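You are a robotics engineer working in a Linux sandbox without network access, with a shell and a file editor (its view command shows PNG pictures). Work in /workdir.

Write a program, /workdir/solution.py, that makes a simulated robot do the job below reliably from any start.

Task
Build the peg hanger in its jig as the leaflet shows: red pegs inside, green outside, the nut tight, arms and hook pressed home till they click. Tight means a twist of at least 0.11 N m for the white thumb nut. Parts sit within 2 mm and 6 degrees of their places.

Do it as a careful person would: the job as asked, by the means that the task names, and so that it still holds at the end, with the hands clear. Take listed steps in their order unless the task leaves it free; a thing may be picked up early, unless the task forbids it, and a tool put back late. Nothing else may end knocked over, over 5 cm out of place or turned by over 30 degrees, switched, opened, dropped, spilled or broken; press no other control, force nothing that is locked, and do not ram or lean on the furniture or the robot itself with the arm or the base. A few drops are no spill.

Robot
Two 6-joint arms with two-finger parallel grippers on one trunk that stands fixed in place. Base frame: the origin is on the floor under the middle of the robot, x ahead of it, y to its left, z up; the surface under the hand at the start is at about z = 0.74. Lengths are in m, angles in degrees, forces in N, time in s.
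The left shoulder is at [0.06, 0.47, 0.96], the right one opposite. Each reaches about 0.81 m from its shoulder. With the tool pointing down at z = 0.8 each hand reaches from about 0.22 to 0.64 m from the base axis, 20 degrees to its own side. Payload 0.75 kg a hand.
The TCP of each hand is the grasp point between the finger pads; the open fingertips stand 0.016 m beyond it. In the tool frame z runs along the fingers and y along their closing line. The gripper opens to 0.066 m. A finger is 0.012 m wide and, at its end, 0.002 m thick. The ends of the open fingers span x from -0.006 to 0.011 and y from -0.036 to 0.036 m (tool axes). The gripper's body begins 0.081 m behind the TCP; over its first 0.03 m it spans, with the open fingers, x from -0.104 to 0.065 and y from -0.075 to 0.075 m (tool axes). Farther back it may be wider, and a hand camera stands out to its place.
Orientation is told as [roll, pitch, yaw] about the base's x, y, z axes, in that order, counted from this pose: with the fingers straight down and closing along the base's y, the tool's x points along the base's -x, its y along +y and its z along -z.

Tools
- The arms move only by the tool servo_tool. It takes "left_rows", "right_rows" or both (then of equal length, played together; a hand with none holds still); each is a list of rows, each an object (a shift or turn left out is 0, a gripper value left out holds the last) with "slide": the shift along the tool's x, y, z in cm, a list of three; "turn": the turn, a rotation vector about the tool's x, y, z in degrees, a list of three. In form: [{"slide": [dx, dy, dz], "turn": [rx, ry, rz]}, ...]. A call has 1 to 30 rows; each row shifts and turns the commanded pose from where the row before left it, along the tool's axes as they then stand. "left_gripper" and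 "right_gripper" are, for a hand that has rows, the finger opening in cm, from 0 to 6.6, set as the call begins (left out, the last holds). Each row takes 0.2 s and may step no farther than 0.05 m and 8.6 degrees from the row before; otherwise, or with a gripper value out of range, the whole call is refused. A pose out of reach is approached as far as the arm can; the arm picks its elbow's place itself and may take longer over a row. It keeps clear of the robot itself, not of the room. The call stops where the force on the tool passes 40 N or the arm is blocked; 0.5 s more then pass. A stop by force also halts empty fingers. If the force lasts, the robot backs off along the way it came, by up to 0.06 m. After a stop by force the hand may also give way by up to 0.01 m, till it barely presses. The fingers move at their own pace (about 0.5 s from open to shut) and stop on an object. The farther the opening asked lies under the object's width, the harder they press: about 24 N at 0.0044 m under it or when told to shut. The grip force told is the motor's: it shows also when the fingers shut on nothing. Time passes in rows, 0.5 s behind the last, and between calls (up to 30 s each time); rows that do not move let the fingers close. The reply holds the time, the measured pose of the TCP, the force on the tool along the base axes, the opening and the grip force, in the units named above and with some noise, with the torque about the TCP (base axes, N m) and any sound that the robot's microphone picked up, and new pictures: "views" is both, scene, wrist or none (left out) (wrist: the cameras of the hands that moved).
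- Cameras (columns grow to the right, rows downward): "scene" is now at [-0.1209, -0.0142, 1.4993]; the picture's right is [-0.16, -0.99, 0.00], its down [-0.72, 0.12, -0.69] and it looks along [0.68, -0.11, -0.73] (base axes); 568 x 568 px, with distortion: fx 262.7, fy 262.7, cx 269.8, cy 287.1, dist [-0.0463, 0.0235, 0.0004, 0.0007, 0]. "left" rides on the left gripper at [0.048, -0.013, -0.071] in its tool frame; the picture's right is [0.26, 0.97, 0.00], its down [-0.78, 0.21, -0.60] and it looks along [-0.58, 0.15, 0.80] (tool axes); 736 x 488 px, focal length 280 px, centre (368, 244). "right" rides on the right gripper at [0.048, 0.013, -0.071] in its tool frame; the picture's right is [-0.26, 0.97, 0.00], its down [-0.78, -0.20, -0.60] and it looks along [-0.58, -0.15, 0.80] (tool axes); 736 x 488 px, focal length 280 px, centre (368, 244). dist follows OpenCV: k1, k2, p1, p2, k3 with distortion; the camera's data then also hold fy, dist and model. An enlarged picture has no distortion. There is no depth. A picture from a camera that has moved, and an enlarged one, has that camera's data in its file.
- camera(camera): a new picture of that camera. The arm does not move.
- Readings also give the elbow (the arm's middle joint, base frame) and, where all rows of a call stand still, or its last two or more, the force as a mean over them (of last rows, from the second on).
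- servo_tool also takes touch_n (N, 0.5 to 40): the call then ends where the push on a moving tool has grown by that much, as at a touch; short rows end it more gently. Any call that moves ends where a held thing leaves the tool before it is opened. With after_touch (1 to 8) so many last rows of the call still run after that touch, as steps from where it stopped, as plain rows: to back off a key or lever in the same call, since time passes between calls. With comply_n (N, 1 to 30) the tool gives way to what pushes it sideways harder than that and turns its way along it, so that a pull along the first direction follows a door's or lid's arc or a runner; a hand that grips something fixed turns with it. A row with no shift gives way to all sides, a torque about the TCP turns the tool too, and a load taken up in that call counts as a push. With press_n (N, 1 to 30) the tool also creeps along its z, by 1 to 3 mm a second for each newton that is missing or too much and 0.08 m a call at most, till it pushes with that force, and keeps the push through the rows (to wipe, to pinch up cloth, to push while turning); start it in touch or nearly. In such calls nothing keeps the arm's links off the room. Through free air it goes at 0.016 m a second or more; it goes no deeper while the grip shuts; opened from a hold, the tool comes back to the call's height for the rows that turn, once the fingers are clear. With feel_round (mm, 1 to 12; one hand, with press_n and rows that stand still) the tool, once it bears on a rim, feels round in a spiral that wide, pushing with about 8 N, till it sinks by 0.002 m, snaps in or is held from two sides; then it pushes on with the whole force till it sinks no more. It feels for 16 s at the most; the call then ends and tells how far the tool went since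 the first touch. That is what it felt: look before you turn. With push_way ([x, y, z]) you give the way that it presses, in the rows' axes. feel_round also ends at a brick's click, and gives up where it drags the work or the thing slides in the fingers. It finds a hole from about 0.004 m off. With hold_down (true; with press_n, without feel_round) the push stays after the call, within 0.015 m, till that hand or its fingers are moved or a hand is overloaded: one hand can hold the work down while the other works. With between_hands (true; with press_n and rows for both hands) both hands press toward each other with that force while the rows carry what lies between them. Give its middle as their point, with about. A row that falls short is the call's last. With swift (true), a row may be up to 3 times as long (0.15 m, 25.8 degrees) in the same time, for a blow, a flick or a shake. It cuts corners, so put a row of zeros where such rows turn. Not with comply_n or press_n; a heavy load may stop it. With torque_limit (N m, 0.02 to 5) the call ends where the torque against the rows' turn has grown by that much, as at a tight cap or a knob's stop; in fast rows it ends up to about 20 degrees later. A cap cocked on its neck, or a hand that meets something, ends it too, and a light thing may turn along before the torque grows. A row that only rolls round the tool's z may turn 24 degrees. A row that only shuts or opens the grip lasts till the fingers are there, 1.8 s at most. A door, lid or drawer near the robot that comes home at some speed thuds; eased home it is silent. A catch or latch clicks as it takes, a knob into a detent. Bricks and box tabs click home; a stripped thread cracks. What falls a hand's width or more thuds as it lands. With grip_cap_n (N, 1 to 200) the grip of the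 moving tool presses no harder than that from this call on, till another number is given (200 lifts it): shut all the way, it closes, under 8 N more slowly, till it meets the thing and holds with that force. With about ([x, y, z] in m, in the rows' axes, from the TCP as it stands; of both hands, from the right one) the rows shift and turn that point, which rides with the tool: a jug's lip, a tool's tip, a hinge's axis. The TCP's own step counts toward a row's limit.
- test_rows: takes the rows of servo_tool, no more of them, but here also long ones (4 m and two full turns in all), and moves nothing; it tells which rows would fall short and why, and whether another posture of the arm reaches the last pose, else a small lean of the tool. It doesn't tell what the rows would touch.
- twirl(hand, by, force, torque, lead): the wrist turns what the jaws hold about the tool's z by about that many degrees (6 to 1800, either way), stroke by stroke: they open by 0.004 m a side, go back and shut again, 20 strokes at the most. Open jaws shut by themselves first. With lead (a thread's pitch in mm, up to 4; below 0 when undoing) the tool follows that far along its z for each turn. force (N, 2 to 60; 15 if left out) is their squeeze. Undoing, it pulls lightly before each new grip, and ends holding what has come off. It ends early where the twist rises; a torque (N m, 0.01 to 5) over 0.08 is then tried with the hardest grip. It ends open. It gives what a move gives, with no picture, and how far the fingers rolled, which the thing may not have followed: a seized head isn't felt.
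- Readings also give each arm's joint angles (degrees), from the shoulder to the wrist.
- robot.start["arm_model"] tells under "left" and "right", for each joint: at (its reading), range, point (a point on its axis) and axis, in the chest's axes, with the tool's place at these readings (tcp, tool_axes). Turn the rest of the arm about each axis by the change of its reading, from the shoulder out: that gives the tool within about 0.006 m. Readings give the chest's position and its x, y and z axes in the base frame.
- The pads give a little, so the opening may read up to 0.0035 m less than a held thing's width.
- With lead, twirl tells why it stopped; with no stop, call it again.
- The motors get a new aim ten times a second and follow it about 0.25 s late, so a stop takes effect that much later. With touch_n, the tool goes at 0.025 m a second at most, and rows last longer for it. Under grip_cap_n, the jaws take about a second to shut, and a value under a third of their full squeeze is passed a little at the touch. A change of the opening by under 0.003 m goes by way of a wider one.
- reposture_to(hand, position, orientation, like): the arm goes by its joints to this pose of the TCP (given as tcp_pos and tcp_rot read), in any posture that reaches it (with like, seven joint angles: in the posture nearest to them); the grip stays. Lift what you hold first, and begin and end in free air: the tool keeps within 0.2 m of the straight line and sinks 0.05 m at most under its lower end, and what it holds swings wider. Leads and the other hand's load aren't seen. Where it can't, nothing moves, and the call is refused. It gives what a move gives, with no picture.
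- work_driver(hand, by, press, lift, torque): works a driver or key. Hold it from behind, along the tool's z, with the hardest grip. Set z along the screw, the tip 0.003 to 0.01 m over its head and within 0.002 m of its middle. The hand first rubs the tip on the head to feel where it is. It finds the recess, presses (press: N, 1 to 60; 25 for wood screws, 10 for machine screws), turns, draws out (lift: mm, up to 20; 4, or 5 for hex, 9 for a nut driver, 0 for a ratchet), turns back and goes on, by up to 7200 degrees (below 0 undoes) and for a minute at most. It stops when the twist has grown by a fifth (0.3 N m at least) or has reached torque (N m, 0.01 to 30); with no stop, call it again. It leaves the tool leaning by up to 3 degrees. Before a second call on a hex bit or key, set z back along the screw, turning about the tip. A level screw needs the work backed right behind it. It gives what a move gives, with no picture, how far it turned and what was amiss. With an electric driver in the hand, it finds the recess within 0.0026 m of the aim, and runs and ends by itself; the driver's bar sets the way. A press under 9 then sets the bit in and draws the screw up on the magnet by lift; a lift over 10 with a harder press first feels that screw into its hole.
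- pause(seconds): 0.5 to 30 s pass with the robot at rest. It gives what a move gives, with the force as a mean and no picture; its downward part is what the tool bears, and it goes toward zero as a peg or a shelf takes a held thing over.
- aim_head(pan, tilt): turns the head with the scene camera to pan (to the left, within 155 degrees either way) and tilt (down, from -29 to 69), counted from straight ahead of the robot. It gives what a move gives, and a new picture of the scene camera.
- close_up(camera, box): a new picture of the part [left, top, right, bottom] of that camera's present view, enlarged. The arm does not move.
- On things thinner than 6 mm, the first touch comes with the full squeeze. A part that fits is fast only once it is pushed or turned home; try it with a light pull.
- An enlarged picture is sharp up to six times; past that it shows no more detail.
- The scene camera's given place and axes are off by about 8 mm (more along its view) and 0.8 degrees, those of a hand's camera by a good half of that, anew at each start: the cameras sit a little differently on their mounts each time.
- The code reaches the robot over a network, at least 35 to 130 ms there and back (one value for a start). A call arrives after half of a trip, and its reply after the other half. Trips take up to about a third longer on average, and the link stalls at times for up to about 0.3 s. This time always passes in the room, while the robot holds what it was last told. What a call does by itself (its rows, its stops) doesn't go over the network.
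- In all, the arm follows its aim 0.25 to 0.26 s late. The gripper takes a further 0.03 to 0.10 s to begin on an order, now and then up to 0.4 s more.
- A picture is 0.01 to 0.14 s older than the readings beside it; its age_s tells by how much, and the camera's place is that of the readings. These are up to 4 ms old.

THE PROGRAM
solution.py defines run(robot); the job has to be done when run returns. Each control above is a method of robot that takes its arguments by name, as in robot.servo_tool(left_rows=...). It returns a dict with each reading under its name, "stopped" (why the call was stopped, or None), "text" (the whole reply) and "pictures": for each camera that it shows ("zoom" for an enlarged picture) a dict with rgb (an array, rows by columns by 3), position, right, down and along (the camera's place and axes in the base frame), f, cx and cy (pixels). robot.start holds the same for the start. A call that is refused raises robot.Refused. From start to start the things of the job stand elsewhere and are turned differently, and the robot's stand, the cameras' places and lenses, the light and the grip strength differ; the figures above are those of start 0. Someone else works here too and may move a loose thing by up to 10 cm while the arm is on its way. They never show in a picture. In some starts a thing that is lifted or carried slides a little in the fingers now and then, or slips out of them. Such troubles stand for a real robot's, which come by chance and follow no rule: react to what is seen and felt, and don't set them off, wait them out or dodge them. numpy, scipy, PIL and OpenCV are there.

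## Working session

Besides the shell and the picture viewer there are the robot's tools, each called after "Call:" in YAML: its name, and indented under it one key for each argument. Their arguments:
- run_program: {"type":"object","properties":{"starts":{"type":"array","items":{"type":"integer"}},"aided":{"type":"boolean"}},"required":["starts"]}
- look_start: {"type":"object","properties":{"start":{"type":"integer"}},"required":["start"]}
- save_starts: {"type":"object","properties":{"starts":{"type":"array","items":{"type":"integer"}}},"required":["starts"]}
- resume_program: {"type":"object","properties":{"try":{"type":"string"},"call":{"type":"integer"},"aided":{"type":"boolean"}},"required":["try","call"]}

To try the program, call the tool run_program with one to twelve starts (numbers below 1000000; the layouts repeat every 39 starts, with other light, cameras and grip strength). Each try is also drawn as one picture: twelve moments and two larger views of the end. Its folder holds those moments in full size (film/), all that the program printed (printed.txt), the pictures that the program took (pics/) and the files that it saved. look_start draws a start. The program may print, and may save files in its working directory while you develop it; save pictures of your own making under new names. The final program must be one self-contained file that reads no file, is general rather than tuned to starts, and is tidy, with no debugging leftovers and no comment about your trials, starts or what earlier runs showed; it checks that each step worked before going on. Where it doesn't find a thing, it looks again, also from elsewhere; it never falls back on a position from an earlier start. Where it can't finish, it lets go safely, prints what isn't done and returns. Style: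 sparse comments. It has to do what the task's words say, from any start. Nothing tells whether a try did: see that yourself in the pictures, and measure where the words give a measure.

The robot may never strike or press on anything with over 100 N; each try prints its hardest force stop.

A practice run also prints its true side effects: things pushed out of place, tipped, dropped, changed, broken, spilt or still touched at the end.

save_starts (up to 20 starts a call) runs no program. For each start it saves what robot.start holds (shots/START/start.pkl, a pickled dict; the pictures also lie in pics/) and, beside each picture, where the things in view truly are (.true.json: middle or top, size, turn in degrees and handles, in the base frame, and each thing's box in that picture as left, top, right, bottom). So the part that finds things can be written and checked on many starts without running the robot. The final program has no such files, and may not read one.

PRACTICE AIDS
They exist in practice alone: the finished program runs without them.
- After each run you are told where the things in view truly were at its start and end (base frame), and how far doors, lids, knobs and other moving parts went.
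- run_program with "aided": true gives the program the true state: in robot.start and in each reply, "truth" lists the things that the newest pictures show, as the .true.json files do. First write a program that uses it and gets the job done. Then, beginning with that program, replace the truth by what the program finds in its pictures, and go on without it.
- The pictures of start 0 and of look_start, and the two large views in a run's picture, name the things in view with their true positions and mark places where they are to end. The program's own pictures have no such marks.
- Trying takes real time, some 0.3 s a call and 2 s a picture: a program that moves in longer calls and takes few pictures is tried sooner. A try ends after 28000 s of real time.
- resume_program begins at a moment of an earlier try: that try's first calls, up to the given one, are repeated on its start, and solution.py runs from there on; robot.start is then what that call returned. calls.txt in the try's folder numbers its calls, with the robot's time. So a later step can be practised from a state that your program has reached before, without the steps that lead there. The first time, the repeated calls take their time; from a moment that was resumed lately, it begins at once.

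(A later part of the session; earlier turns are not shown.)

```bash
cd /workdir; grep -n "CKPT" runs/014_start1/trace.txt | cut -c1-60 | tr '\n' ' '; echo; awk '/CKPT step14/,0' runs/014_start1/trace.txt | grep -v "  est" | cut -c1-200
```

```text
87:  55 CKPT step00 162: 103 CKPT step01 246: 156 CKPT step02 336: 211 CKPT step03 431: 267 CKPT step04 513: 322 CKPT step05 806: 538 CKPT step06 858: 567 CKPT step07 915: 603 CKPT step08 966: 632 CKPT step09 1023: 667 CKPT step10 1082: 703 CKPT step11 1139: 737 CKPT step12 1193: 770 CKPT step13 1245: 800 CKPT step14 
 800 CKPT step14
 800 >> FIT hook 
 800 >> FIND hook
 801 left move  at [ 338.   497.9 1008. ] err [-2.1 -0.4 -2. ] mm [-0.3 -0.2  0.9] deg w 66.0 F [3.9 0.4 0.8] Tz 0.08 
 802    see scene hook 0.97 [-1.9  2.2 -1.9] mm [0.1 0.6 0.1] deg
 802 PLAN hook right at [328.3 -90.  739.2] lean 16 yaw 149
 802 >> PICK hook right 
 803 right move  at [329.2 -92.2 812.3] err [ 0.9 -2.4  0.4] mm [-0.1 -0.  -0.2] deg w 65.3 F [0.3 0.6 1.6] Tz 0.03 
 804    see right hook 0.63 [-0.7 -2.1  0.3] mm [-0.1  0.2 -0.3] deg
 805 right move  at [328.8 -90.1 778.4] err [ 0.3 -0.2 -2.8] mm [0.  0.  0.2] deg w 32.3 F [0.2 0.1 1. ] Tz 0.02 
 806    see right hook 0.64 [ 0.  -0.1  0.4] mm [-0. -0.  0.] deg
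 807 right move  at [329.5 -90.1 760.7] err [ 1.  -0.2 -0.5] mm [ 0.1 -0.1  0.1] deg w 32.3 F [ 0.1 -0.1  1.4] Tz 0.07 
 807 right settle True at [329.5 -90.1 760.7] err [ 1.  -0.1 -0.5] mm [ 0.1 -0.1  0.1] deg w 32.3 F [ 0.1 -0.1  1.4] Tz 0.07 
 808 right grip  at [328.3 -90.9 759.8]  w 18.2 F [-1.1 -1.1  3.2] Tz 0.05 
 809 right move  at [326.9 -91.9 782.4] err [-1.4 -1.  -2.4] mm [-0.4  0.5 -0.3] deg w 18.2 F [ 0.6  0.6 -3.7] Tz -0.05 
 810    see right hook 0.65 [0.3 0.9 1.6] mm [-1.  -0.2  0.1] deg
 810 >> ENTER right 
 811 right move  at [ 551.9 -153.1  924.6] err [ 1.6 -1.4  7.7] mm [ 0.3 -0.7  0.1] deg w 18.2 F [-1.1 -1.2  1.1] Tz -0.07 
 812 left move  at [412.4  20.2 965.1] err [-1.7 -2.1  0.8] mm [-0.2 -0.1 -0.4] deg w 66.0 F [-3.6  3.5 -0.3] Tz -0.05 
 813    see right hook 0.81 [-0.1 -0.1 -0.3] mm [ 0.5  0.4 -0.7] deg
 814    see right hub 0.94 [-0.9 -0.8 -0.1] mm [ 0.1 -0.1  0.1] deg
 814    see right cover disc 1.0 [ 0.3  0.6 -1.5] mm [-0.3  0.   0. ] deg
 814    see right thumb nut 0.97 [-0.1 -0.1  0.2] mm [ 0.   0.1 -0.1] deg
 814    see right hook 0.8 [-0.  0. -0.] mm [ 0.1  0.  -0.1] deg
 815    see left hub 1.0 [0.3 0.1 0.1] mm [0.  0.1 0. ] deg
 815    see left cover disc 0.88 [-0.2 -0.6 -2.2] mm [ 0.  -0.  -0.1] deg
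 815    see left thumb nut 0.99 [-0.1 -0.2  0.1] mm [ 0.  -0.1  0. ] deg
 815    see left hook 0.81 [-0.8  1.2  0.7] mm [0.3 0.2 0.1] deg
 816 right move  at [ 551.3 -150.8  906.3] err [1.  0.6 2.7] mm [ 0.3 -0.3 -0.2] deg w 18.2 F [1.5 1.2 2.3] Tz -0.07 
 817    see right hub 1.0 [-0.2 -0.1  0. ] mm [0.1 0.  0. ] deg
 817    see right cover disc 1.0 [ 0.3  0.4 -0.9] mm [-0.2  0.   0. ] deg
 817    see right thumb nut 0.97 [-0.1  0.1  0. ] mm [0. 0. 0.] deg
 817    see right hook 0.7 [ 0.  -0.1  0.2] mm [-0.1  0.1 -0.1] deg
 818    see left hub 0.86 [0.1 0.3 0.1] mm [-0.  0. -0.] deg
 818    see left cover disc 0.86 [-0.1 -0.3 -0.6] mm [ 0. -0.  0.] deg
 818    see left thumb nut 1.0 [-0.1 -0.1 -0. ] mm [ 0.1 -0.  -0. ] deg
 818    see left hook 0.81 [-0.5  0.8  0.9] mm [ 0.  -0.1 -0.2] deg
 819 right trim  at [ 550.8 -151.2  903.7]  w 18.2 F [-0.3 -0.1  1.8] Tz -0.06 asked [-1.2  0.1 -3.6]
 819 right settle True at [ 550.8 -151.2  903.7] err [ 0.4 -0.   1.3] mm [ 0.  -0.  -0.2] deg w 18.2 F [-0.3 -0.1  1.8] Tz -0.06 
 820 right move  at [ 550.1 -150.7  896.2] err [-0.3  0.4  2.8] mm [0.3 0.  0.2] deg w 18.2 F [1.6 0.9 1.9] Tz 0.09 
 820 REL hook tip [-0.5 -0.3 12.8] turn [-0.   0.3  0.2]
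 821 right trim  at [ 550.  -151.5  895.5]  w 18.2 F [-6.4 -2.7 -0.7] Tz 0.05 asked [ 0.4 -0.8 -1. ]
 821 REL hook tip [ 0.4 -0.4 12.1] turn [-0.1  0.   0.2]
 821 >> CLICK right 
 822    !! servo_tool ['heard: snap'] None
 822 right push  at [ 550.9 -150.9  885.2] err [0.5 0.3 1.8] mm [ 0.3 -0.1  0. ] deg w 18.2 F [4.4 2.5 9.2] Tz 0.05 
 822 REL hook tip [-0.4  0.6  1.8] turn [0.1 0.3 0. ]
 823 right push  at [ 551.1 -150.8  885.5] err [0.2 0.1 0.3] mm [-0. -0.  0.] deg w 18.2 F [6.5 3.3 1.7] Tz -0.04 
 823 REL hook tip [-0.4  0.8  2.1] turn [0.1 0.3 0. ]
 824 right grip  at [ 550.8 -150.7  884.8]  w 29.4 F [6.2 3.9 0.4] Tz 0.04 
 825 right move  at [ 549.5 -152.   979.4] err [-1.3 -1.3  4.6] mm [ 0.1 -0.2 -0.1] deg w 29.4 F [-9.4 -5.6 -2.8] Tz -0.08 
 826    see right hub 0.93 [-1.5 -0.   0.2] mm [-0.1 -0.1 -0.1] deg
 826    see right cover disc 1.0 [ 0.3  0.9 -1.6] mm [-0.2  0.  -0.1] deg
 826    see right thumb nut 0.99 [-0.   0.2 -0.2] mm [-0.   0.   0.1] deg
 826    see right hook 0.97 [-0.2  0.8  0.3] mm [ 0.5 -0.4  0.5] deg
 827    see left hub None [0. 0. 0.] mm [0. 0. 0.] deg
 827    see left cover disc 1.0 [ 0.7 -0.4 -1.4] mm [-0.   0.   0.1] deg
 827    see left thumb nut 0.94 [-0.1  0.2 -0. ] mm [ 0.  -0.1  0. ] deg
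 827    see left hook 0.95 [-0.5  1.2  0.1] mm [0.  0.7 0.1] deg
 827 REL hook tip [-0.1  0.3  1.7] turn [-0.2 -0.1 -0.3]
 828 right move  at [ 337.5 -500.6 1013.7] err [-2.6 -2.5  3.7] mm [-0.1 -0.7 -0.5] deg w 29.4 F [ 3.8 -0.4  1.4] Tz -0.05 
 828    left offsets [-0.1  0.1  0.   0.1  0.6 -0. ] mount [ 1.2 -1.5 -0.1] mm [-0.  -0.1  0.1] deg
 828    right offsets [-0.4  0.1  0.1  0.9  1.6  3.1] mount [  5.4  -3.4 -10.2] mm [ 0.2 -0.   0.2] deg
 828 wall 1125.4324655532837 cpu 67.175971331
```

View /workdir/runs/014_start1/film.png

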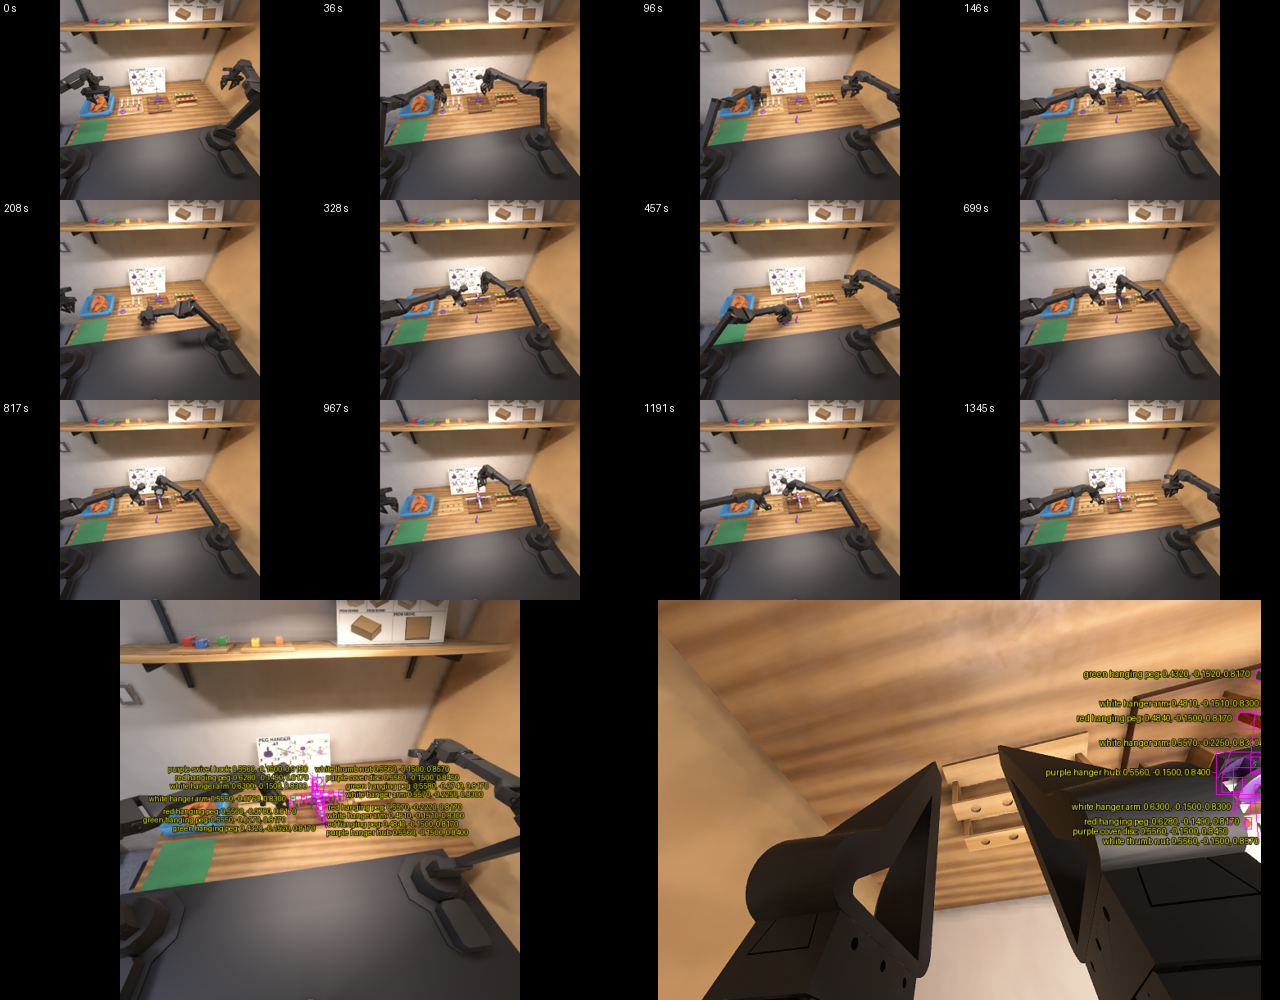

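```bash
cd /workdir; awk '/CKPT step11/,0' runs/014_start0/trace.txt | grep -v "  est" | cut -c1-175 | head -170
```

```text
 643 CKPT step11
 643 >> FIT green peg 
 643 >> FIND green peg
 644    see scene green peg 0.97 [ 0.3 -0.1  0.1] mm [0.  0.2 0.2] deg
 644 PLAN green peg right at [ 591.4 -418.2  813.7] lean 32 yaw 45
 644 >> PICK green peg right 
 645 right move  at [ 588.5 -422.7  883.8] err [ 0.4 -1.1  0.8] mm [-0.1 -0.3  0.1] deg w 65.9 F [-4.6 -0.2  0.6] Tz 0.06 
 646    see right green peg 0.7 [ 0.5 -0.4  0.4] mm [-0.   0.  -0.1] deg
 647 right move  at [ 587.1 -419.8  853.4] err [-0.9  1.7  0.5] mm [-0.2 -0.2 -0.1] deg w 36.0 F [ 1.5 -0.8  2.8] Tz 0.01 
 648    see right green peg 0.74 [ 0.2 -0.2  0.5] mm [ 0.  -0.2  0.1] deg
 649 right move  at [ 588.2 -419.3  832.6] err [ 0.1  2.2 -0.3] mm [-0.   0.   0.5] deg w 36.0 F [-1.6  0.5  3.1] Tz 0.01 
 650 right trim  at [ 588.3 -419.4  832.5]  w 36.0 F [-3.5  1.2  3.4] Tz -0.09 asked [-0.1 -2.2  0.3]
 651 right trim  at [ 588.5 -419.8  832.6]  w 35.6 F [-2.3  1.4  3.7] Tz -0.10 asked [-0.2 -2.1  0.4]
 652 right trim  at [ 588.6 -420.1  832.4]  w 35.6 F [-0.6  1.2  4.4] Tz -0.10 asked [-0.3 -1.7  0.3]
 652 right settle True at [ 588.6 -420.1  832.4] err [ 0.4  1.3 -0.5] mm [-0.4  0.5 -0.2] deg w 35.6 F [-0.6  1.2  4.4] Tz -0.10 
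 653 right grip  at [ 588.8 -421.3  832.8]  w 20.5 F [-1.6  1.1  3.7] Tz -0.01 
 654 right move  at [ 589.3 -421.6  896.4] err [ 0.5 -0.3 -2.4] mm [ 0.1  0.3 -0.2] deg w 20.5 F [-0.5  0.6 -3.6] Tz -0.03 
 655    see right green peg 0.57 [0.2 0.6 0.7] mm [0.3 1.  0.6] deg
 655 >> ENTER right 
 656 left move  at [ 336.7  498.4 1005.7] err [-3.3  0.1 -4.5] mm [-0.2 -0.1 -0. ] deg w 65.9 F [4.5 0.2 0.9] Tz 0.06 
 657 right move  at [547.6 -24.1 939.5] err [-1.1  2.8  5.9] mm [ 0.5 -0.5  0.3] deg w 20.5 F [0.4 0.3 2. ] Tz -0.04 
 658 left move  at [405.8 126.4 948.5] err [ 1.1  0.5 -0.4] mm [ 0.1  0.4 -0. ] deg w 65.9 F [-4.   3.4 -0.6] Tz -0.00 
 659    see right green peg 0.62 [-0.  -0.1  0.1] mm [ 0.1  0.5 -0.3] deg
 660    see right arm 0.93 [ 0.2  0.6 -1.3] mm [-0.1  0.1  0.1] deg
 660    see right green peg 0.72 [-0.  0. -0.] mm [ 0.1  0.3 -0.1] deg
 661    see left arm 0.86 [ 1.   0.3 -0.6] mm [-0.3  0.1  0.2] deg
 661    see left green peg 0.86 [-2.   1.7 -0.4] mm [ 0.1  0.6 -0.5] deg
 662 right move  at [548.5 -27.4 923.2] err [-0.1 -0.7  3. ] mm [0.2 0.  0.1] deg w 20.5 F [0.2 0.  1.5] Tz -0.08 
 663    see right arm 0.86 [-0.   0.6 -0.5] mm [-0.2  0.1 -0.2] deg
 663    see right green peg 0.78 [ 0.  -0.1  0.3] mm [-0.   0.4 -0.1] deg
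 664    see left arm 0.85 [ 0.2  0.  -0.5] mm [-0.2 -0.   0.1] deg
 664    see left green peg 0.88 [-0.9  0.6  0.3] mm [ 0.   0.3 -0.4] deg
 665 right trim  at [549.5 -28.1 919.2]  w 20.5 F [0.4 1.3 2.7] Tz -0.06 asked [ 0.9  0.6 -3.8]
 666 right trim  at [549.5 -28.2 916.9]  w 20.5 F [1.5 2.  1.4] Tz 0.06 asked [-0.5  1.2 -0.1]
 667 right trim  at [548.6 -28.1 916.2]  w 20.5 F [-3.3 -3.  -0.1] Tz 0.03 asked [-0.7  1.1  2.1]
 668 right trim  at [548.2 -28.  917.9]  w 20.5 F [-5.7 -7.1 -0.1] Tz 0.05 asked [0.5 1.3 2.9]
 669 right trim  at [549.7 -25.5 919.4]  w 20.5 F [ 0.5 -0.3  0.2] Tz 0.03 asked [1.2 1.7 1.2]
 670 right trim  at [548.4 -25.  919. ]  w 20.5 F [-1.8 -2.4 -0.3] Tz -0.06 asked [-1.2 -1.7 -0.3]
 671 right trim  at [547.6 -27.  917.9]  w 20.5 F [-3.9 -4.  -1.7] Tz -0.02 asked [ 0.2 -1.7  0.1]
 671 right settle False at [547.6 -27.  917.9] err [-1.7 -0.7 -1.2] mm [-0.1  0.6 -0.2] deg w 20.5 F [-3.9 -4.  -1.7] Tz -0.02 
 672 right move  at [549.5 -27.4 914.2] err [ 0.9 -0.9  4.2] mm [-0.2 -0.3 -0.1] deg w 20.5 F [-0.8 -1.3  1.5] Tz -0.04 
 672 REL green peg tip [ 1.4 -1.2 57.2] turn [-0.2 -0.3 -0.1]
 673 right trim  at [547.8 -25.9 912. ]  w 20.5 F [1.  1.8 0.8] Tz 0.03 asked [-1.9  1.8 -1. ]
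 673 REL green peg tip [-0.9  1.  55. ] turn [0.3 0.  0.1]
 673 >> LOWER right  
 674 right move  at [549.1 -26.2 901.5] err [0.2 0.2 1.4] mm [ 0.1  0.1 -0.1] deg w 20.5 F [-1.3 -1.1  1.1] Tz -0.05 
 674 REL green peg tip [ 0.2  0.3 44.4] turn [ 0.1  0.1 -0.1]
 675 right move  at [549.5 -25.8 884.6] err [ 0.2  0.6 -0.4] mm [ 0.1  0.  -0.1] deg w 20.5 F [1.2 1.3 2.6] Tz 0.03 
 675 REL green peg tip [ 0.2  0.7 27.6] turn [ 0.1  0.  -0.1]
 676 right move  at [549.9 -25.5 872.9] err [0.2 0.9 2.9] mm [ 0.2 -0.2  0.1] deg w 20.5 F [ 0.6 -0.6  1.9] Tz 0.04 
 676 REL green peg tip [ 0.5  1.1 15.9] turn [ 0.2 -0.2  0.1]
 677 right move  at [549.9 -25.  858.3] err [-0.1  1.4  3.2] mm [ 0.1 -0.3  0.1] deg w 20.5 F [0.7 0.3 1.5] Tz 0.02 
 677 REL green peg tip [0.3 1.6 1.3] turn [ 0.1 -0.3  0.1]
 677 REL green peg tip [0.3 1.6 1.3] turn [ 0.1 -0.3  0.1]
 678 right grip  at [550.1 -25.4 857.4]  w 31.7 F [0.7 0.7 1.9] Tz -0.05 
 679 right move  at [550.6 -25.9 905.2] err [ 0.5 -0.5 -2.2] mm [-0.3 -0.2  0.1] deg w 31.7 F [ 0.2  0.2 -2.4] Tz 0.02 
 680    see right arm 0.86 [0.3 0.3 1.9] mm [-0.2  0.8 -0.4] deg
 680    see right green peg 0.7 [ 0.1 -0.4  0.8] mm [1.6 0.  0.5] deg
 681    see left arm 0.87 [-0.4  0.  -0.9] mm [-0.2 -0.4  0.3] deg
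 681    see left green peg 0.95 [-0.6  0.4  0. ] mm [ 0.2  0.3 -0.4] deg
 681 REL green peg tip [-2.  -0.1  0.1] turn [-0.3  1.9  0.5]
 682 right move  at [ 338.4 -496.5 1010. ] err [-1.6  1.6 -0.2] mm [ 0.2 -0.6  0.5] deg w 31.7 F [3.7 0.1 0.6] Tz 0.03 
 682 CKPT step12
 682 >> FIT green peg 
 682 >> FIND green peg
 683    see scene green peg 0.95 [-0.1  0.  -0. ] mm [0.  0.3 0.3] deg
 683 PLAN green peg right at [ 591.3 -468.   813.6] lean 0 yaw -135
 683 >> PICK green peg right 
 684 right move  at [ 590.9 -470.2  880.9] err [ 1.8 -0.  -0.2] mm [ 0.1 -0.1 -0.6] deg w 65.5 F [-7.2 -0.7 -0.3] Tz -0.05 
 685    see right green peg 0.55 [ 0.1 -0.   0.1] mm [-0.   0.2 -0.2] deg
 686 right move  at [ 588.8 -470.   851. ] err [-0.4  0.1 -0. ] mm [0.1 0.2 0.4] deg w 35.6 F [0.1 0.6 2. ] Tz 0.09 
 687    see right green peg 0.54 [-0.1 -0.5  0.4] mm [ 0.3  0.  -0.1] deg
 688 right move  at [ 588.7 -469.3  831.2] err [-0.4  0.9  0.2] mm [0.2 0.1 0.2] deg w 35.6 F [ 0.7 -0.8  1.6] Tz -0.04 
 688 right settle True at [ 588.7 -469.3  831.2] err [-0.5  1.   0.2] mm [0.2 0.1 0.2] deg w 35.6 F [ 0.7 -0.8  1.6] Tz -0.04 
 689 right grip  at [ 588.7 -469.5  830. ]  w 20.5 F [3.1 0.2 5.4] Tz -0.02 
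 690 right move  at [ 587.3 -469.1  893.8] err [-1.4  0.3 -2.2] mm [ 0.2  0.  -0. ] deg w 20.9 F [-0.1  0.6 -2.9] Tz -0.03 
 691    see right green peg 0.55 [-0.2  0.   0.2] mm [-1.7 -0.3 -0.3] deg
 691 >> ENTER right 
 693 right move  at [ 555.5 -267.9  935.4] err [ 1.2 -0.3  3.6] mm [ 0.3 -0.4  0.1] deg w 20.9 F [0.6 0.1 1.9] Tz 0.01 
 694 left move  at [436.5 -93.5 954.5] err [-0.4  0.2  5.2] mm [-0.4 -0.5  0.1] deg w 65.9 F [-5.7  8.9 -1.8] Tz 0.06 
 695    see right green peg 0.61 [ 0.  -0.1 -0.2] mm [1.1 0.4 0.3] deg
 696    see right arm 0.91 [-1.4  0.5 -0.7] mm [ 0.1 -0.1 -0. ] deg
 696    see right green peg 0.62 [0.  0.  0.1] mm [ 0.1 -0.   0. ] deg
 697    see left arm 0.74 [-0.7  0.3  0. ] mm [-0.2 -0.1  0.1] deg
 697    see left green peg 0.89 [-0.3  1.9 -0.6] mm [ 0.2 -0.9 -0. ] deg
 698 right move  at [ 554.8 -269.3  916.1] err [ 0.3 -1.5 -2.2] mm [ 0.   0.3 -0.2] deg w 20.9 F [9.4 3.  0.5] Tz 0.01 
 699    see right arm 0.82 [-0.5  0.2 -0.7] mm [ 0.1 -0.  -0. ] deg
 699    see right green peg 0.69 [0.  0.  0.2] mm [ 0.4 -0.   0.1] deg
 700    see left arm 0.7 [-0. -0. -0.] mm [-0.   0.   0.1] deg
 700    see left green peg 0.88 [-0.2  0.9  0.1] mm [-0.   0.   0.1] deg
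 701 right trim  at [ 553.3 -269.8  916.2]  w 20.9 F [ 0.6  0.3 -2.4] Tz 0.05 asked [0.1 1.  1.5]
 702 right trim  at [ 554.4 -268.   916.5]  w 20.9 F [ 0.3 -0.3 -3.2] Tz 0.03 asked [2.3 2.3 1.1]
 702 right settle True at [ 554.4 -268.   916.5] err [-0.9  0.3 -0.7] mm [0.3 0.7 0.5] deg w 20.9 F [ 0.3 -0.3 -3.2] Tz 0.03 
 703 right move  at [ 554.9 -269.4  910.2] err [ 0.3 -1.6  1.9] mm [ 0.1  0.2 -0.1] deg w 20.9 F [4.4 1.4 0.2] Tz -0.05 
 703 REL green peg tip [-0.   1.5 54.9] turn [-0.1 -0.2 -0.1]
 703 >> LOWER right  
 704 right move  at [ 554.7 -269.2  900.4] err [-0.2 -1.3  2.1] mm [ 0.1  0.  -0.1] deg w 20.9 F [ 1.6 -0.3  1.3] Tz -0.03 
 704 REL green peg tip [ 0.2  1.1 45.1] turn [-0.1 -0.  -0.1]
 705 right move  at [ 555.1 -269.1  885.2] err [-0.3 -1.1  1.9] mm [ 0.2 -0.2 -0. ] deg w 20.9 F [ 0.5 -0.3  2.7] Tz -0.03 
 705 REL green peg tip [-0.   0.9 29.9] turn [-0.2  0.2 -0. ]
 706 right move  at [ 556.2 -268.6  870.2] err [ 0.3 -0.6  2. ] mm [ 0.2 -0.2  0. ] deg w 20.9 F [0.9 0.5 1. ] Tz -0.00 
 706 REL green peg tip [-0.6  0.3 14.9] turn [-0.2  0.2 -0. ]
 707 right move  at [ 555.6 -268.6  855.2] err [-0.7 -0.6  1.9] mm [ 0.1 -0.1  0. ] deg w 20.9 F [ 0.7 -0.5  1.6] Tz 0.00 
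 707 REL green peg tip [ 0.5  0.5 -0. ] turn [-0.1  0.1  0. ]
 707 REL green peg tip [ 0.5  0.5 -0. ] turn [-0.1  0.1  0. ]
 708 right grip  at [ 555.  -268.8  853.2]  w 31.7 F [-1.  -0.3  1.4] Tz -0.02 
 709 right move  at [ 554.3 -269.1  902.3] err [-0.8 -0.3 -0.9] mm [-0.2  0.2 -0.1] deg w 31.7 F [ 0.8  0.8 -1.8] Tz 0.05 
 710    see right arm 0.78 [-0.9  0.8 -0.3] mm [ 0.1 -0.5  0.8] deg
 710    see right green peg 0.92 [-0.3 -0.3  1.2] mm [1.4 0.4 0.9] deg
 711    see left arm 0.87 [ 0.1 -0.3  0.2] mm [-0.1 -0.3  0.2] deg
 711    see left green peg 0.94 [0.  0.4 0.3] mm [ 0.2 -0.1 -0.1] deg
 711 REL green peg tip [ 1.4  0.1 -0.3] turn [-0.1 -1.8 -0.6]
 712 right move  at [ 340.1 -498.3 1008.9] err [ 0.1 -0.2 -1.3] mm [ 0.1 -0.3 -0.6] deg w 31.7 F [ 3.8 -0.3  0.9] Tz -0.03 
 712 CKPT step13
 712 >> FIT green peg 
 712 >> FIND green peg
 713    see scene green peg 0.94 [-0.2  0.2 -0.1] mm [0.  0.1 0.1] deg
 713 PLAN green peg right at [ 590.8 -517.9  813.6] lean 0 yaw 59
 713 >> PICK green peg right 
 714 right move  at [ 594.  -517.   883.5] err [ 1.7 -1.7  2.4] mm [ 0.  -0.4 -0.1] deg w 65.9 F [-7.7  0.7 -0.6] Tz 0.06 
 715    see right green peg 0.59 [0.5 0.2 0.4] mm [-0.1 -0.2  0.3] deg
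 716 right move  at [ 591.9 -515.5  851.8] err [-0.4 -0.3  0.8] mm [-0.1 -0.4 -0.1] deg w 35.6 F [ 0.8 -0.1  2.5] Tz -0.02 
 717    see right green peg 0.55 [-0.1  0.1  0.1] mm [-0.   0.1  0. ] deg
 718 right move  at [ 591.8 -515.2  831.1] err [-0.6  0.   0. ] mm [0.  0.4 0. ] deg w 35.6 F [-3.  -0.8  1.3] Tz 0.04 
 718 right settle True at [ 591.8 -515.2  831.1] err [-0.7  0.   0. ] mm [0.  0.4 0. ] deg w 35.6 F [-3.  -0.8  1.3] Tz 0.04 
 719 right grip  at [ 592.1 -514.7  831.2]  w 20.5 F [-3.1  0.1  2.4] Tz 0.03 
 720 right move  at [ 594.  -514.9  897.3] err [ 2.  -0.2  0.1] mm [ 0.1  0.  -0.1] deg w 20.5 F [ 1.5 -0.8 -2.6] Tz -0.09 
 721    see right green peg 0.45 [0. 0. 0.] mm [0. 0. 0.] deg
 722    see right green peg 0.47 [0. 0. 0.] mm [0. 0. 0.] deg
 723    see right green peg 0.57 [0.2 0.7 1.5] mm [-9.   4.1 -2.1] deg
 723 >> ENTER right 
 724 left move  at [ 338.8  497.6 1009.7] err [-1.2 -0.7 -0.5] mm [-0.2 -0.4  0.3] deg w 65.9 F [3.5 0.4 0.7] Tz 0.01 
 725 right move  at [ 433.4 -138.3  931.5] err [-0.3  2.1 -1. ] mm [ 0.3 -0.4 -0. ] deg w 20.5 F [1.  1.3 1.1] Tz -0.00 
 726 left move  at [320.7  34.4 947.7] err [-1.4 -0.2 -1.1] mm [ 0.1 -0.1 -0.2] deg w 65.9 F [-2.7  4.4 -0.7] Tz -0.02 
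 727    see right green peg 0.55 [-0.1 -0.   0.5] mm [ 1.3 -0.5  0.2] deg
 728    see right arm 0.71 [ 0.2  2.  -2.3] mm [-0.2  0.5 -0.5] deg
 728    see right green peg 0.63 [ 0.  -0.1  0.1] mm [ 0.3 -0.1 -0.1] deg
 729    see left arm 0.93 [-0.9  0.3 -0.2] mm [-0.4 -0.2 -0.4] deg
 729    see left green peg 0.13 [0. 0. 0.] mm [0. 0. 0.] deg
 730 right move  at [ 431.5 -139.5  922.1] err [-1.5  2.1  1.8] mm [ 0.1 -0.1  0.5] deg w 20.5 F [ 7.   6.7 -0.5] Tz 0.08 
 731    see right arm 0.75 [-0.6  1.7 -2.7] mm [-0.3 -0.1  0.1] deg
 731    see right green peg 0.58 [-0.  -0.1  0.1] mm [ 0.8 -0.1 -0.4] deg
 732    see left arm 0.9 [-0.   0.1 -0.2] mm [-0.3 -0.  -0.1] deg
 732    see left green peg 0.22 [0. 0. 0.] mm [0. 0. 0.] deg
 733 right trim  at [ 432.3 -140.8  919.6]  w 20.5 F [ 3.8  3.3 -0.9] Tz -0.02 asked [ 1.8 -1.4 -0.2]
 733 right settle True at [ 432.3 -140.8  919.6] err [-1.   0.   0.1] mm [-0.8  0.5  0.5] deg w 20.5 F [ 3.8  3.3 -0.9] Tz -0.02 
 734 right move  at [ 432.4 -141.4  910.2] err [-0.3  0.7 -0.5] mm [-0.4  0.1  0.1] deg w 20.5 F [ 6.2  5.3 -0.1] Tz -0.05 
 734 REL green peg tip [-0.5  0.1 52.6] turn [-0.4  0.1  0.1]
 734 >> LOWER right  
 735 right move  at [ 432.7 -140.9  908. ] err [-0.1  1.5  7.4] mm [ 0.4 -0.7  0.2] deg w 20.5 F [4.7 4.2 8.3] Tz 0.01 
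 735 REL green peg tip [ 0.9  1.8 50.4] turn [ 0.4 -0.7  0.2]
 736 right move  at [ 431.2 -141.2  890.4] err [-1.5  1.5  4.7] mm [ 0.3 -0.2  0.3] deg w 20.5 F [-1.6 -0.3  4.4] Tz -0.04 
 736 REL green peg tip [-1.2  1.8 32.7] turn [ 0.3 -0.2  0.3]
 737 right move  at [ 429.5 -142.8  872.4] err [-3.2  0.4  1.8] mm [-0.   0.2  0.3] deg w 20.5 F [-1.6 -0.1  3. ] Tz -0.01 
 737 REL green peg tip [-3.4  0.3 14.8] turn [-0.   0.2  0.3]
 738 right move  at [ 429.9 -142.5  865.4] err [-2.8  1.1  9.7] mm [-0.1  0.1  0.1] deg w 20.5 F [-4.3 -1.1 12. ] Tz -0.01 
 738 REL green peg tip [-2.9  0.7  7.8] turn [-0.1  0.1  0.1]
 738 REL green peg tip [-2.9  0.7  7.8] turn [-0.1  0.1  0.1]
 739 right grip  at [ 429.2 -142.6  865.7]  w 31.7 F [-0.8 -0.5  0.7] Tz 0.01 
 740 right move  at [ 429.5 -142.3  916.2] err [0.3 0.3 0.5] mm [-0.2  0.2  0.1] deg w 31.7 F [ 0.1  0.6 -2.3] Tz 0.04 
 741    see right arm 0.04 [0. 0. 0.] mm [0. 0. 0.] deg
 741    see right green peg 0.04 [0. 0. 0.] mm [0. 0. 0.] deg
 742    see left arm 0.14 [0. 0. 0.] mm [0. 0. 0.] deg
 742    see left green peg 0.1 [0. 0. 0.] mm [0. 0. 0.] deg
 742 REL green peg tip [-0.  0. -0.] turn [0. 0. 0.]
 742 Traceback (most recent call last):
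  File "solution.py", line 1432, in run
    try: main(job)
         ~~~~^^^^^
  File "solution.py", line 1476, in main
```

```bash
cd /workdir/dev; python3 view.py 014/0 3 0.62 721 721r 721c 723 729 732 741r 742r 691
```

```text
(no output)
```

View /workdir/tmp/a.png

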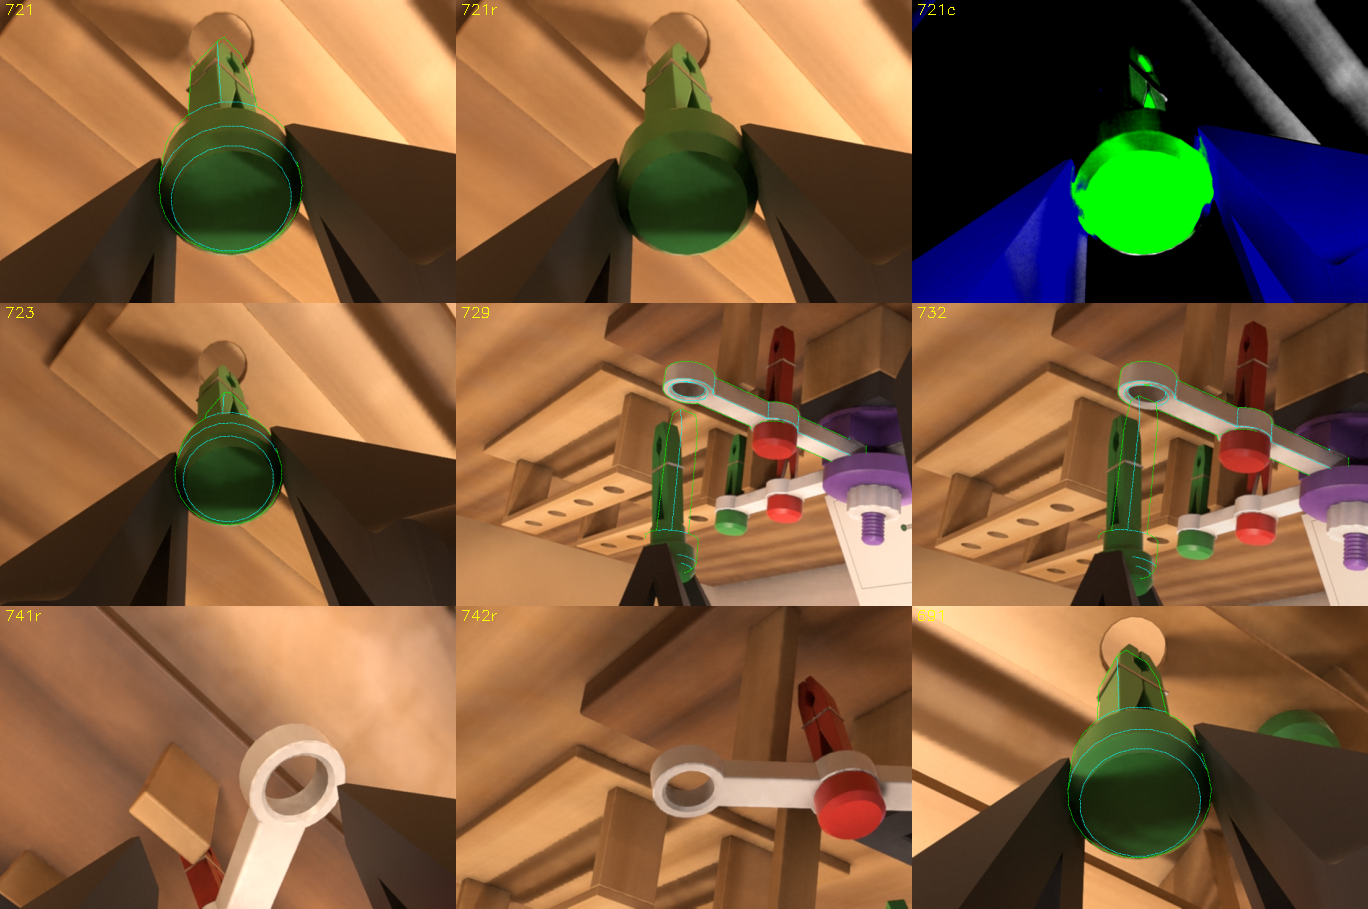

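```bash
cd /workdir; awk '/CKPT step09/,0' runs/014_start2/trace.txt | grep -v "  est" | cut -c1-175 | head -70; echo; awk '/CKPT step04/,0' runs/014_start3/trace.txt | grep -v "  est" | cut -c1-175 | head -50
```

```text
 549 CKPT step09
 549 >> FIT red peg 
 549 >> FIND red peg
 550    see scene red peg 0.98 [-0.3  0.3 -0.2] mm [-0.1  0.4  0.4] deg
 550 PLAN red peg right at [ 520.5 -506.1  813.7] lean 0 yaw -111
 550 >> PICK red peg right 
 551 right move  at [ 520.6 -511.3  879.5] err [ 1.1 -2.3 -1.7] mm [ 0.1 -0.  -0.3] deg w 65.9 F [-5.2  0.2  0.1] Tz -0.05 
 552    see right red peg 0.78 [-0.1  0.2  0.6] mm [-0.  -0.   0.2] deg
 553 right move  at [ 520.6 -510.6  850.6] err [ 1.2 -1.7 -0.5] mm [ 0.1  0.  -0.2] deg w 36.0 F [ 1.4 -0.7  2.8] Tz -0.02 
 554    see right red peg 0.76 [-0.4 -0.1  0.2] mm [-0.  -0.1  0.2] deg
 555 right move  at [ 519.3 -510.5  831.7] err [-0.1 -1.6  0.6] mm [ 0.2  0.1 -0.3] deg w 36.0 F [ 0.5 -0.1  2.4] Tz -0.05 
 556 right trim  at [ 518.4 -509.4  829.4]  w 35.8 F [ 2.  -2.   5.4] Tz 0.06 asked [ 0.1  1.5 -0.6]
 557 right trim  at [ 517.4 -509.1  829.8]  w 36.2 F [-5.5  0.2  1.9] Tz 0.06 asked [1.  0.4 1.7]
 558 right trim  at [ 518.  -507.9  829.6]  w 36.0 F [-4.2 -0.3  0. ] Tz 0.09 asked [2.  0.1 1.3]
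 559 right trim  at [ 519.  -507.9  830.5]  w 36.0 F [-5.   0.3 -0.1] Tz 0.06 asked [ 1.4 -1.   1.5]
 559 right settle True at [ 519.  -507.9  830.5] err [-0.4  1.  -0.6] mm [0.1 0.  0.2] deg w 36.0 F [-5.   0.3 -0.1] Tz 0.06 
 560 right grip  at [ 519.3 -507.9  831. ]  w 20.3 F [-4.3  0.3  0.1] Tz 0.06 
 561 right move  at [ 517.6 -507.7  897.7] err [-1.6  0.2  0.6] mm [-0.1 -0.2  0.1] deg w 20.3 F [ 0.  -0.4 -2.5] Tz -0.00 
 562    see right red peg 0.62 [0.  0.7 0.7] mm [-3.   0.1 -0.9] deg
 562 >> ENTER right 
 563 left move  at [ 338.6  497.1 1006.7] err [-1.3 -1.1 -3.1] mm [ 0.  -0.5 -0.5] deg w 65.8 F [4.  0.4 0.8] Tz 0.04 
 564 right move  at [ 489.8 -137.3  936.2] err [-0.4 -0.2  4.4] mm [ 0.1 -0.3  0.2] deg w 20.3 F [-1.3 -0.5  1.2] Tz 0.00 
 565 left move  at [361.2  44.2 949.2] err [-1.3  0.5  0.5] mm [-0.   0.3 -0.2] deg w 65.8 F [-3.1  4.3 -0.3] Tz 0.00 
 566    see right red peg 0.68 [-0.1 -0.3  0.1] mm [-0.4  0.1  0.4] deg
 567    see right arm 0.89 [-0.7 -0.  -0.3] mm [-0.   0.  -0.1] deg
 567    see right red peg 0.8 [ 0.   0.1 -0.1] mm [ 0.1 -0.1  0. ] deg
 568    see left arm 0.93 [-0.5  0.6 -0.3] mm [-0.3 -0.2 -0.4] deg
 568    see left red peg 0.38 [0. 0. 0.] mm [0. 0. 0.] deg
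 569 right move  at [ 490.2 -136.3  919.7] err [0.1 0.9 0.7] mm [ 0.1 -0.4  0. ] deg w 20.3 F [-0.2 -0.3  1.3] Tz -0.01 
 570    see right arm 0.9 [ 0.2 -0.  -0.2] mm [0. 0. 0.] deg
 570    see right red peg 0.65 [0.1 0.1 0. ] mm [-0.3  0.2 -0.2] deg
 571    see left arm 0.91 [-0.2 -0.1  0. ] mm [-0.2 -0.1 -0.2] deg
 571    see left red peg 0.23 [0. 0. 0.] mm [0. 0. 0.] deg
 572 right trim  at [ 490.  -136.7  918.4]  w 20.3 F [0.9 0.9 1.9] Tz 0.06 asked [-0.1 -1.1 -1.2]
 572 right settle True at [ 490.  -136.7  918.4] err [0.3 0.3 0.5] mm [ 0.  -0.2  0.3] deg w 20.3 F [0.9 0.9 1.9] Tz 0.06 
 573 right move  at [ 490.4 -136.4  912.6] err [0.3 0.8 3.7] mm [ 0.  -0.2  0.1] deg w 20.3 F [1.9 1.9 7.7] Tz -0.03 
 573 REL red peg tip [ 0.7  0.7 56.7] turn [ 0.  -0.2  0.1]
 574 right trim  at [ 490.3 -136.5  912.5]  w 20.3 F [4.1 2.9 9.6] Tz -0.04 asked [-1.  -1.2 -1. ]
 574 REL red peg tip [ 0.9  0.8 56.7] turn [ 0.2 -0.5  0.1]
 575 right trim  at [ 490.1 -136.6  912.5]  w 20.2 F [0.6 0.9 6.4] Tz -0.07 asked [-1.3 -1.4 -1. ]
 575 REL red peg tip [ 0.7  0.7 56.7] turn [ 0.2 -0.5 -0. ]
 576 right trim  at [ 489.4 -137.8  912.4]  w 20.3 F [-0.7 -0.7  4.4] Tz 0.06 asked [-1.  -1.2 -1. ]
 576 REL red peg tip [-0.  -0.6 56.5] turn [ 0.1 -0.4 -0.1]
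 577 right trim  at [ 489.2 -138.7  912.2]  w 20.5 F [-0.3 -0.6  7.1] Tz 0.01 asked [ 0.1  0.8 -1. ]
 577 REL red peg tip [-0.4 -1.7 56.2] turn [-0.1 -0.3 -0.1]
 578 right trim  at [ 489.3 -138.5  912.1]  w 20.5 F [2.  1.4 9. ] Tz -0.02 asked [ 0.6  2.4 -1. ]
 579 right move  at [ 490.5 -137.8  921.5] err [ 0.5 -0.9  2.6] mm [ 0.1 -0.2 -0.1] deg w 20.5 F [-7.5 -5.  -1.9] Tz 0.05 
 580    see right arm 0.89 [ 0.1 -0.2 -0.4] mm [ 0.1 -0.1  0.1] deg
 580    see right red peg 0.78 [-0.1 -0.2 -0. ] mm [-0.  -0.8  0.7] deg
 581    see left arm 0.91 [ 0.2  0.  -0.1] mm [-0.1 -0.  -0.1] deg
 581    see left red peg 0.22 [0. 0. 0.] mm [0. 0. 0.] deg
 582 right trim  at [ 491.4 -136.9  920.9]  w 20.5 F [1.4 2.3 1.1] Tz 0.01 asked [ 0.  -0.  -2.7]
 583 right trim  at [ 489.8 -137.   919.2]  w 20.5 F [-1.6 -0.7  1.5] Tz 0.03 asked [-1.9 -0.6 -2.9]
 583 right settle True at [ 489.8 -137.   919.2] err [-0.2  0.4  1.2] mm [0.3 0.1 0.3] deg w 20.5 F [-1.6 -0.7  1.5] Tz 0.03 
 584 right move  at [ 490.8 -137.4  912.3] err [ 0.8 -0.2  3.3] mm [ 0.4 -0.2 -0.2] deg w 20.5 F [0.4 0.1 3.2] Tz -0.06 
 584 REL red peg tip [ 1.1  0.2 56.3] turn [ 0.4 -0.2 -0.2]
 585 right trim  at [ 490.6 -137.3  912.3]  w 20.3 F [2.3 2.2 6.4] Tz -0.01 asked [-1.6 -0.5 -1. ]
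 585 REL red peg tip [ 1.2  0.2 56.3] turn [ 0.3 -0.4 -0.2]
 586 right trim  at [ 490.6 -137.4  912.3]  w 20.3 F [3.8 1.5 7.4] Tz 0.02 asked [-1.8 -0.5 -1. ]
 586 REL red peg tip [ 1.2  0.1 56.3] turn [ 0.3 -0.4 -0.2]
 587 right trim  at [ 490.4 -137.7  912.2]  w 20.5 F [2.1 0.9 6.6] Tz -0.00 asked [-1.8 -0.4 -1. ]
 587 REL red peg tip [ 0.8 -0.2 56.2] turn [ 0.2 -0.3 -0.2]
 588 right trim  at [ 489.9 -138.   912.5]  w 20.3 F [6.8 4.4 9.8] Tz 0.01 asked [-1.2  0.2 -1. ]
 588 REL red peg tip [ 0.3 -0.5 56.4] turn [ 0.2 -0.3 -0.2]
 589 right trim  at [ 489.8 -138.   912.5]  w 20.3 F [3.8 1.7 9.9] Tz -0.04 asked [-0.4  0.6 -1. ]
 590 right move  at [ 490.1 -137.6  920.5] err [ 0.1 -0.7  1.5] mm [0.  0.  0.1] deg w 20.3 F [-5.7 -4.6 -1.4] Tz 0.03 
 591    see right arm 0.83 [-0.3  0.2 -0.2] mm [ 0. -0.  0.] deg
 591    see right red peg 0.81 [ 0.  -0.1  0. ] mm [-0.1  0.  -0. ] deg
 592    see left arm 0.85 [-0.3 -0.  -0. ] mm [-0.1 -0.1 -0.1] deg
 592    see left red peg 0.16 [0. 0. 0.] mm [0. 0. 0.] deg

 253 CKPT step04
 253 >> FIT cover disc 
 253 >> FIND cover disc
 254 left move  at [ 339.8  499.6 1011.6] err [-0.2  1.4  1.6] mm [-0.  -0.5  0.1] deg w 65.5 F [3.5 0.5 1. ] Tz 0.04 
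 255    see scene cover disc 0.97 [-0.1 -0.3 -0.2] mm [0.  0.1 0.1] deg
 255 PLAN cover disc left at [500.  227.2 748. ] lean 0 yaw -16
 255 >> PICK cover disc left 
 256 left move  at [502.2 223.3 814.2] err [-0.6 -2.9 -1.3] mm [-0.4 -0.  -0. ] deg w 65.5 F [-4.9  3.   0.6] Tz 0.06 
 257    see left cover disc 0.89 [ 0.3  0.8 -2.2] mm [ 0.2 -0.2  0.2] deg
 258 left move  at [503.1 225.6 786.9] err [ 0.3 -0.5  0.7] mm [-0.1  0.  -0.1] deg w 65.5 F [ 0.5 -1.2  2.7] Tz -0.11 
 259    see left cover disc 0.9 [ 0.7  0.1 -0.6] mm [ 0.1 -0.1  0.1] deg
 260 left move  at [503.4 225.2 765.7] err [ 0.6 -1.  -0.7] mm [-0.2  0.  -0. ] deg w 65.5 F [ 1.2 -0.9  1.7] Tz -0.02 
 260 left settle True at [503.4 225.2 765.7] err [ 0.5 -1.  -0.7] mm [-0.2  0.  -0. ] deg w 65.5 F [ 1.2 -0.9  1.7] Tz -0.02 
 261 left grip  at [502.6 225.5 765.3]  w 56.5 F [-0.8  0.   2.4] Tz -0.00 
 262 left move  at [501.7 225.8 789.7] err [-0.9  0.4 -0.6] mm [ 0.3  0.8 -0.1] deg w 56.5 F [ 0.7 -0.4 -3.2] Tz 0.02 
 263    see left cover disc 0.88 [-0.1 -1.1 -0.5] mm [ 0.  -0.2  0.2] deg
 263 >> LAY left 
 264 left move  at [331.3   2.  783.6] err [ 0.5 -2.1  3.4] mm [-0.8 -0.7 -0.3] deg w 56.5 F [ 0.6 -0.7  1.7] Tz 0.05 
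 265    see left cover disc 0.76 [-0.1  0.   0. ] mm [-0.1  0.1 -0.1] deg
 266 left move  at [331.3   3.  761.9] err [ 0.6 -1.1  1.8] mm [-0.4 -0.4 -0.2] deg w 56.5 F [-2.1  3.4  1.4] Tz -0.06 
 267 left trim  at [330.8   4.1 759.3]  w 56.5 F [-2.   3.6  1.9] Tz 0.04 asked [-0.7  1.2 -2.8]
 267 left settle True at [330.8   4.1 759.3] err [ 0.2 -0.   0.1] mm [-0.  -0.2 -0.1] deg w 56.5 F [-2.   3.6  1.9] Tz 0.04 
 268 left move  at [330.5   4.9 756.2] err [-0.2  0.8  3. ] mm [ 0.4  0.1 -0.1] deg w 56.5 F [-3.5  5.9  5.2] Tz -0.08 
 269 left grip  at [329.9   5.5 753.7]  w 65.9 F [-3.6  5.6  2.6] Tz -0.07 
 270 left move  at [329.5   6.8 803.1] err [-0.4  1.3 -0.6] mm [ 0.6  0.2 -0.2] deg w 66.1 F [ 1.2 -1.5 -2.4] Tz 0.00 
 271 left move  at [ 339.5  497.7 1012.7] err [-0.5 -0.5  2.7] mm [ 0.4 -0.3 -0.1] deg w 66.1 F [ 3.7 -0.4  1.4] Tz -0.02 
 271 >> FIND cover disc
 272    see scene cover disc 0.93 [-0.4 -0.5 -0.3] mm [0.6 0.3 0.4] deg
 272 PLAN cover disc right at [330.2   1.2 738.7] lean 8 yaw -1
 272 >> PICK cover disc right 
 273 right move  at [331.1   3.4 809.4] err [-3.8  2.2  3.1] mm [0.2 0.2 0.4] deg w 66.1 F [-4.8 -7.6  0.4] Tz -0.06 
 274    see right cover disc 0.91 [-0.   0.3 -2.5] mm [-0.  -0.7  1. ] deg
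 275 right move  at [333.7   1.3 777.9] err [-1.1  0.2  1.2] mm [ 0.3  0.  -0.3] deg w 66.1 F [0.2 1.7 1.5] Tz -0.07 
 276    see right cover disc 0.0 [0. 0. 0.] mm [0. 0. 0.] deg
 277 right move  at [333.3   0.9 756.5] err [-1.4 -0.2 -0.2] mm [ 0.1  0.1 -0. ] deg w 66.1 F [-4.4 -7.2  1.3] Tz 0.04 
 277 right settle True at [333.3   0.9 756.5] err [-1.4 -0.2 -0.2] mm [ 0.1  0.1 -0. ] deg w 66.1 F [-4.4 -7.2  1.3] Tz 0.04 
 278 right grip  at [333.7   1.5 756.3]  w 0.0 F [-4.8 -7.2  1.6] Tz -0.01 
 278 Traceback (most recent call last):
  File "solution.py", line 1432, in run
    try: main(job)
         ~~~~^^^^^
  File "solution.py", line 1476, in main
    j.build()
    ~~~~~~~^^
  File "solution.py", line 1369, in build
    self.fit(self.todo[0], self.seat_for(self.todo[0]))
    ~~~~~~~~^^^^^^^^^^^^^^^^^^^^^^^^^^^^^^^^^^^^^^^^^^^
  File "solution.py", line 1467, in g
    r = f(s, *a, **k)
  File "solution.py", line 1281, in fit
```

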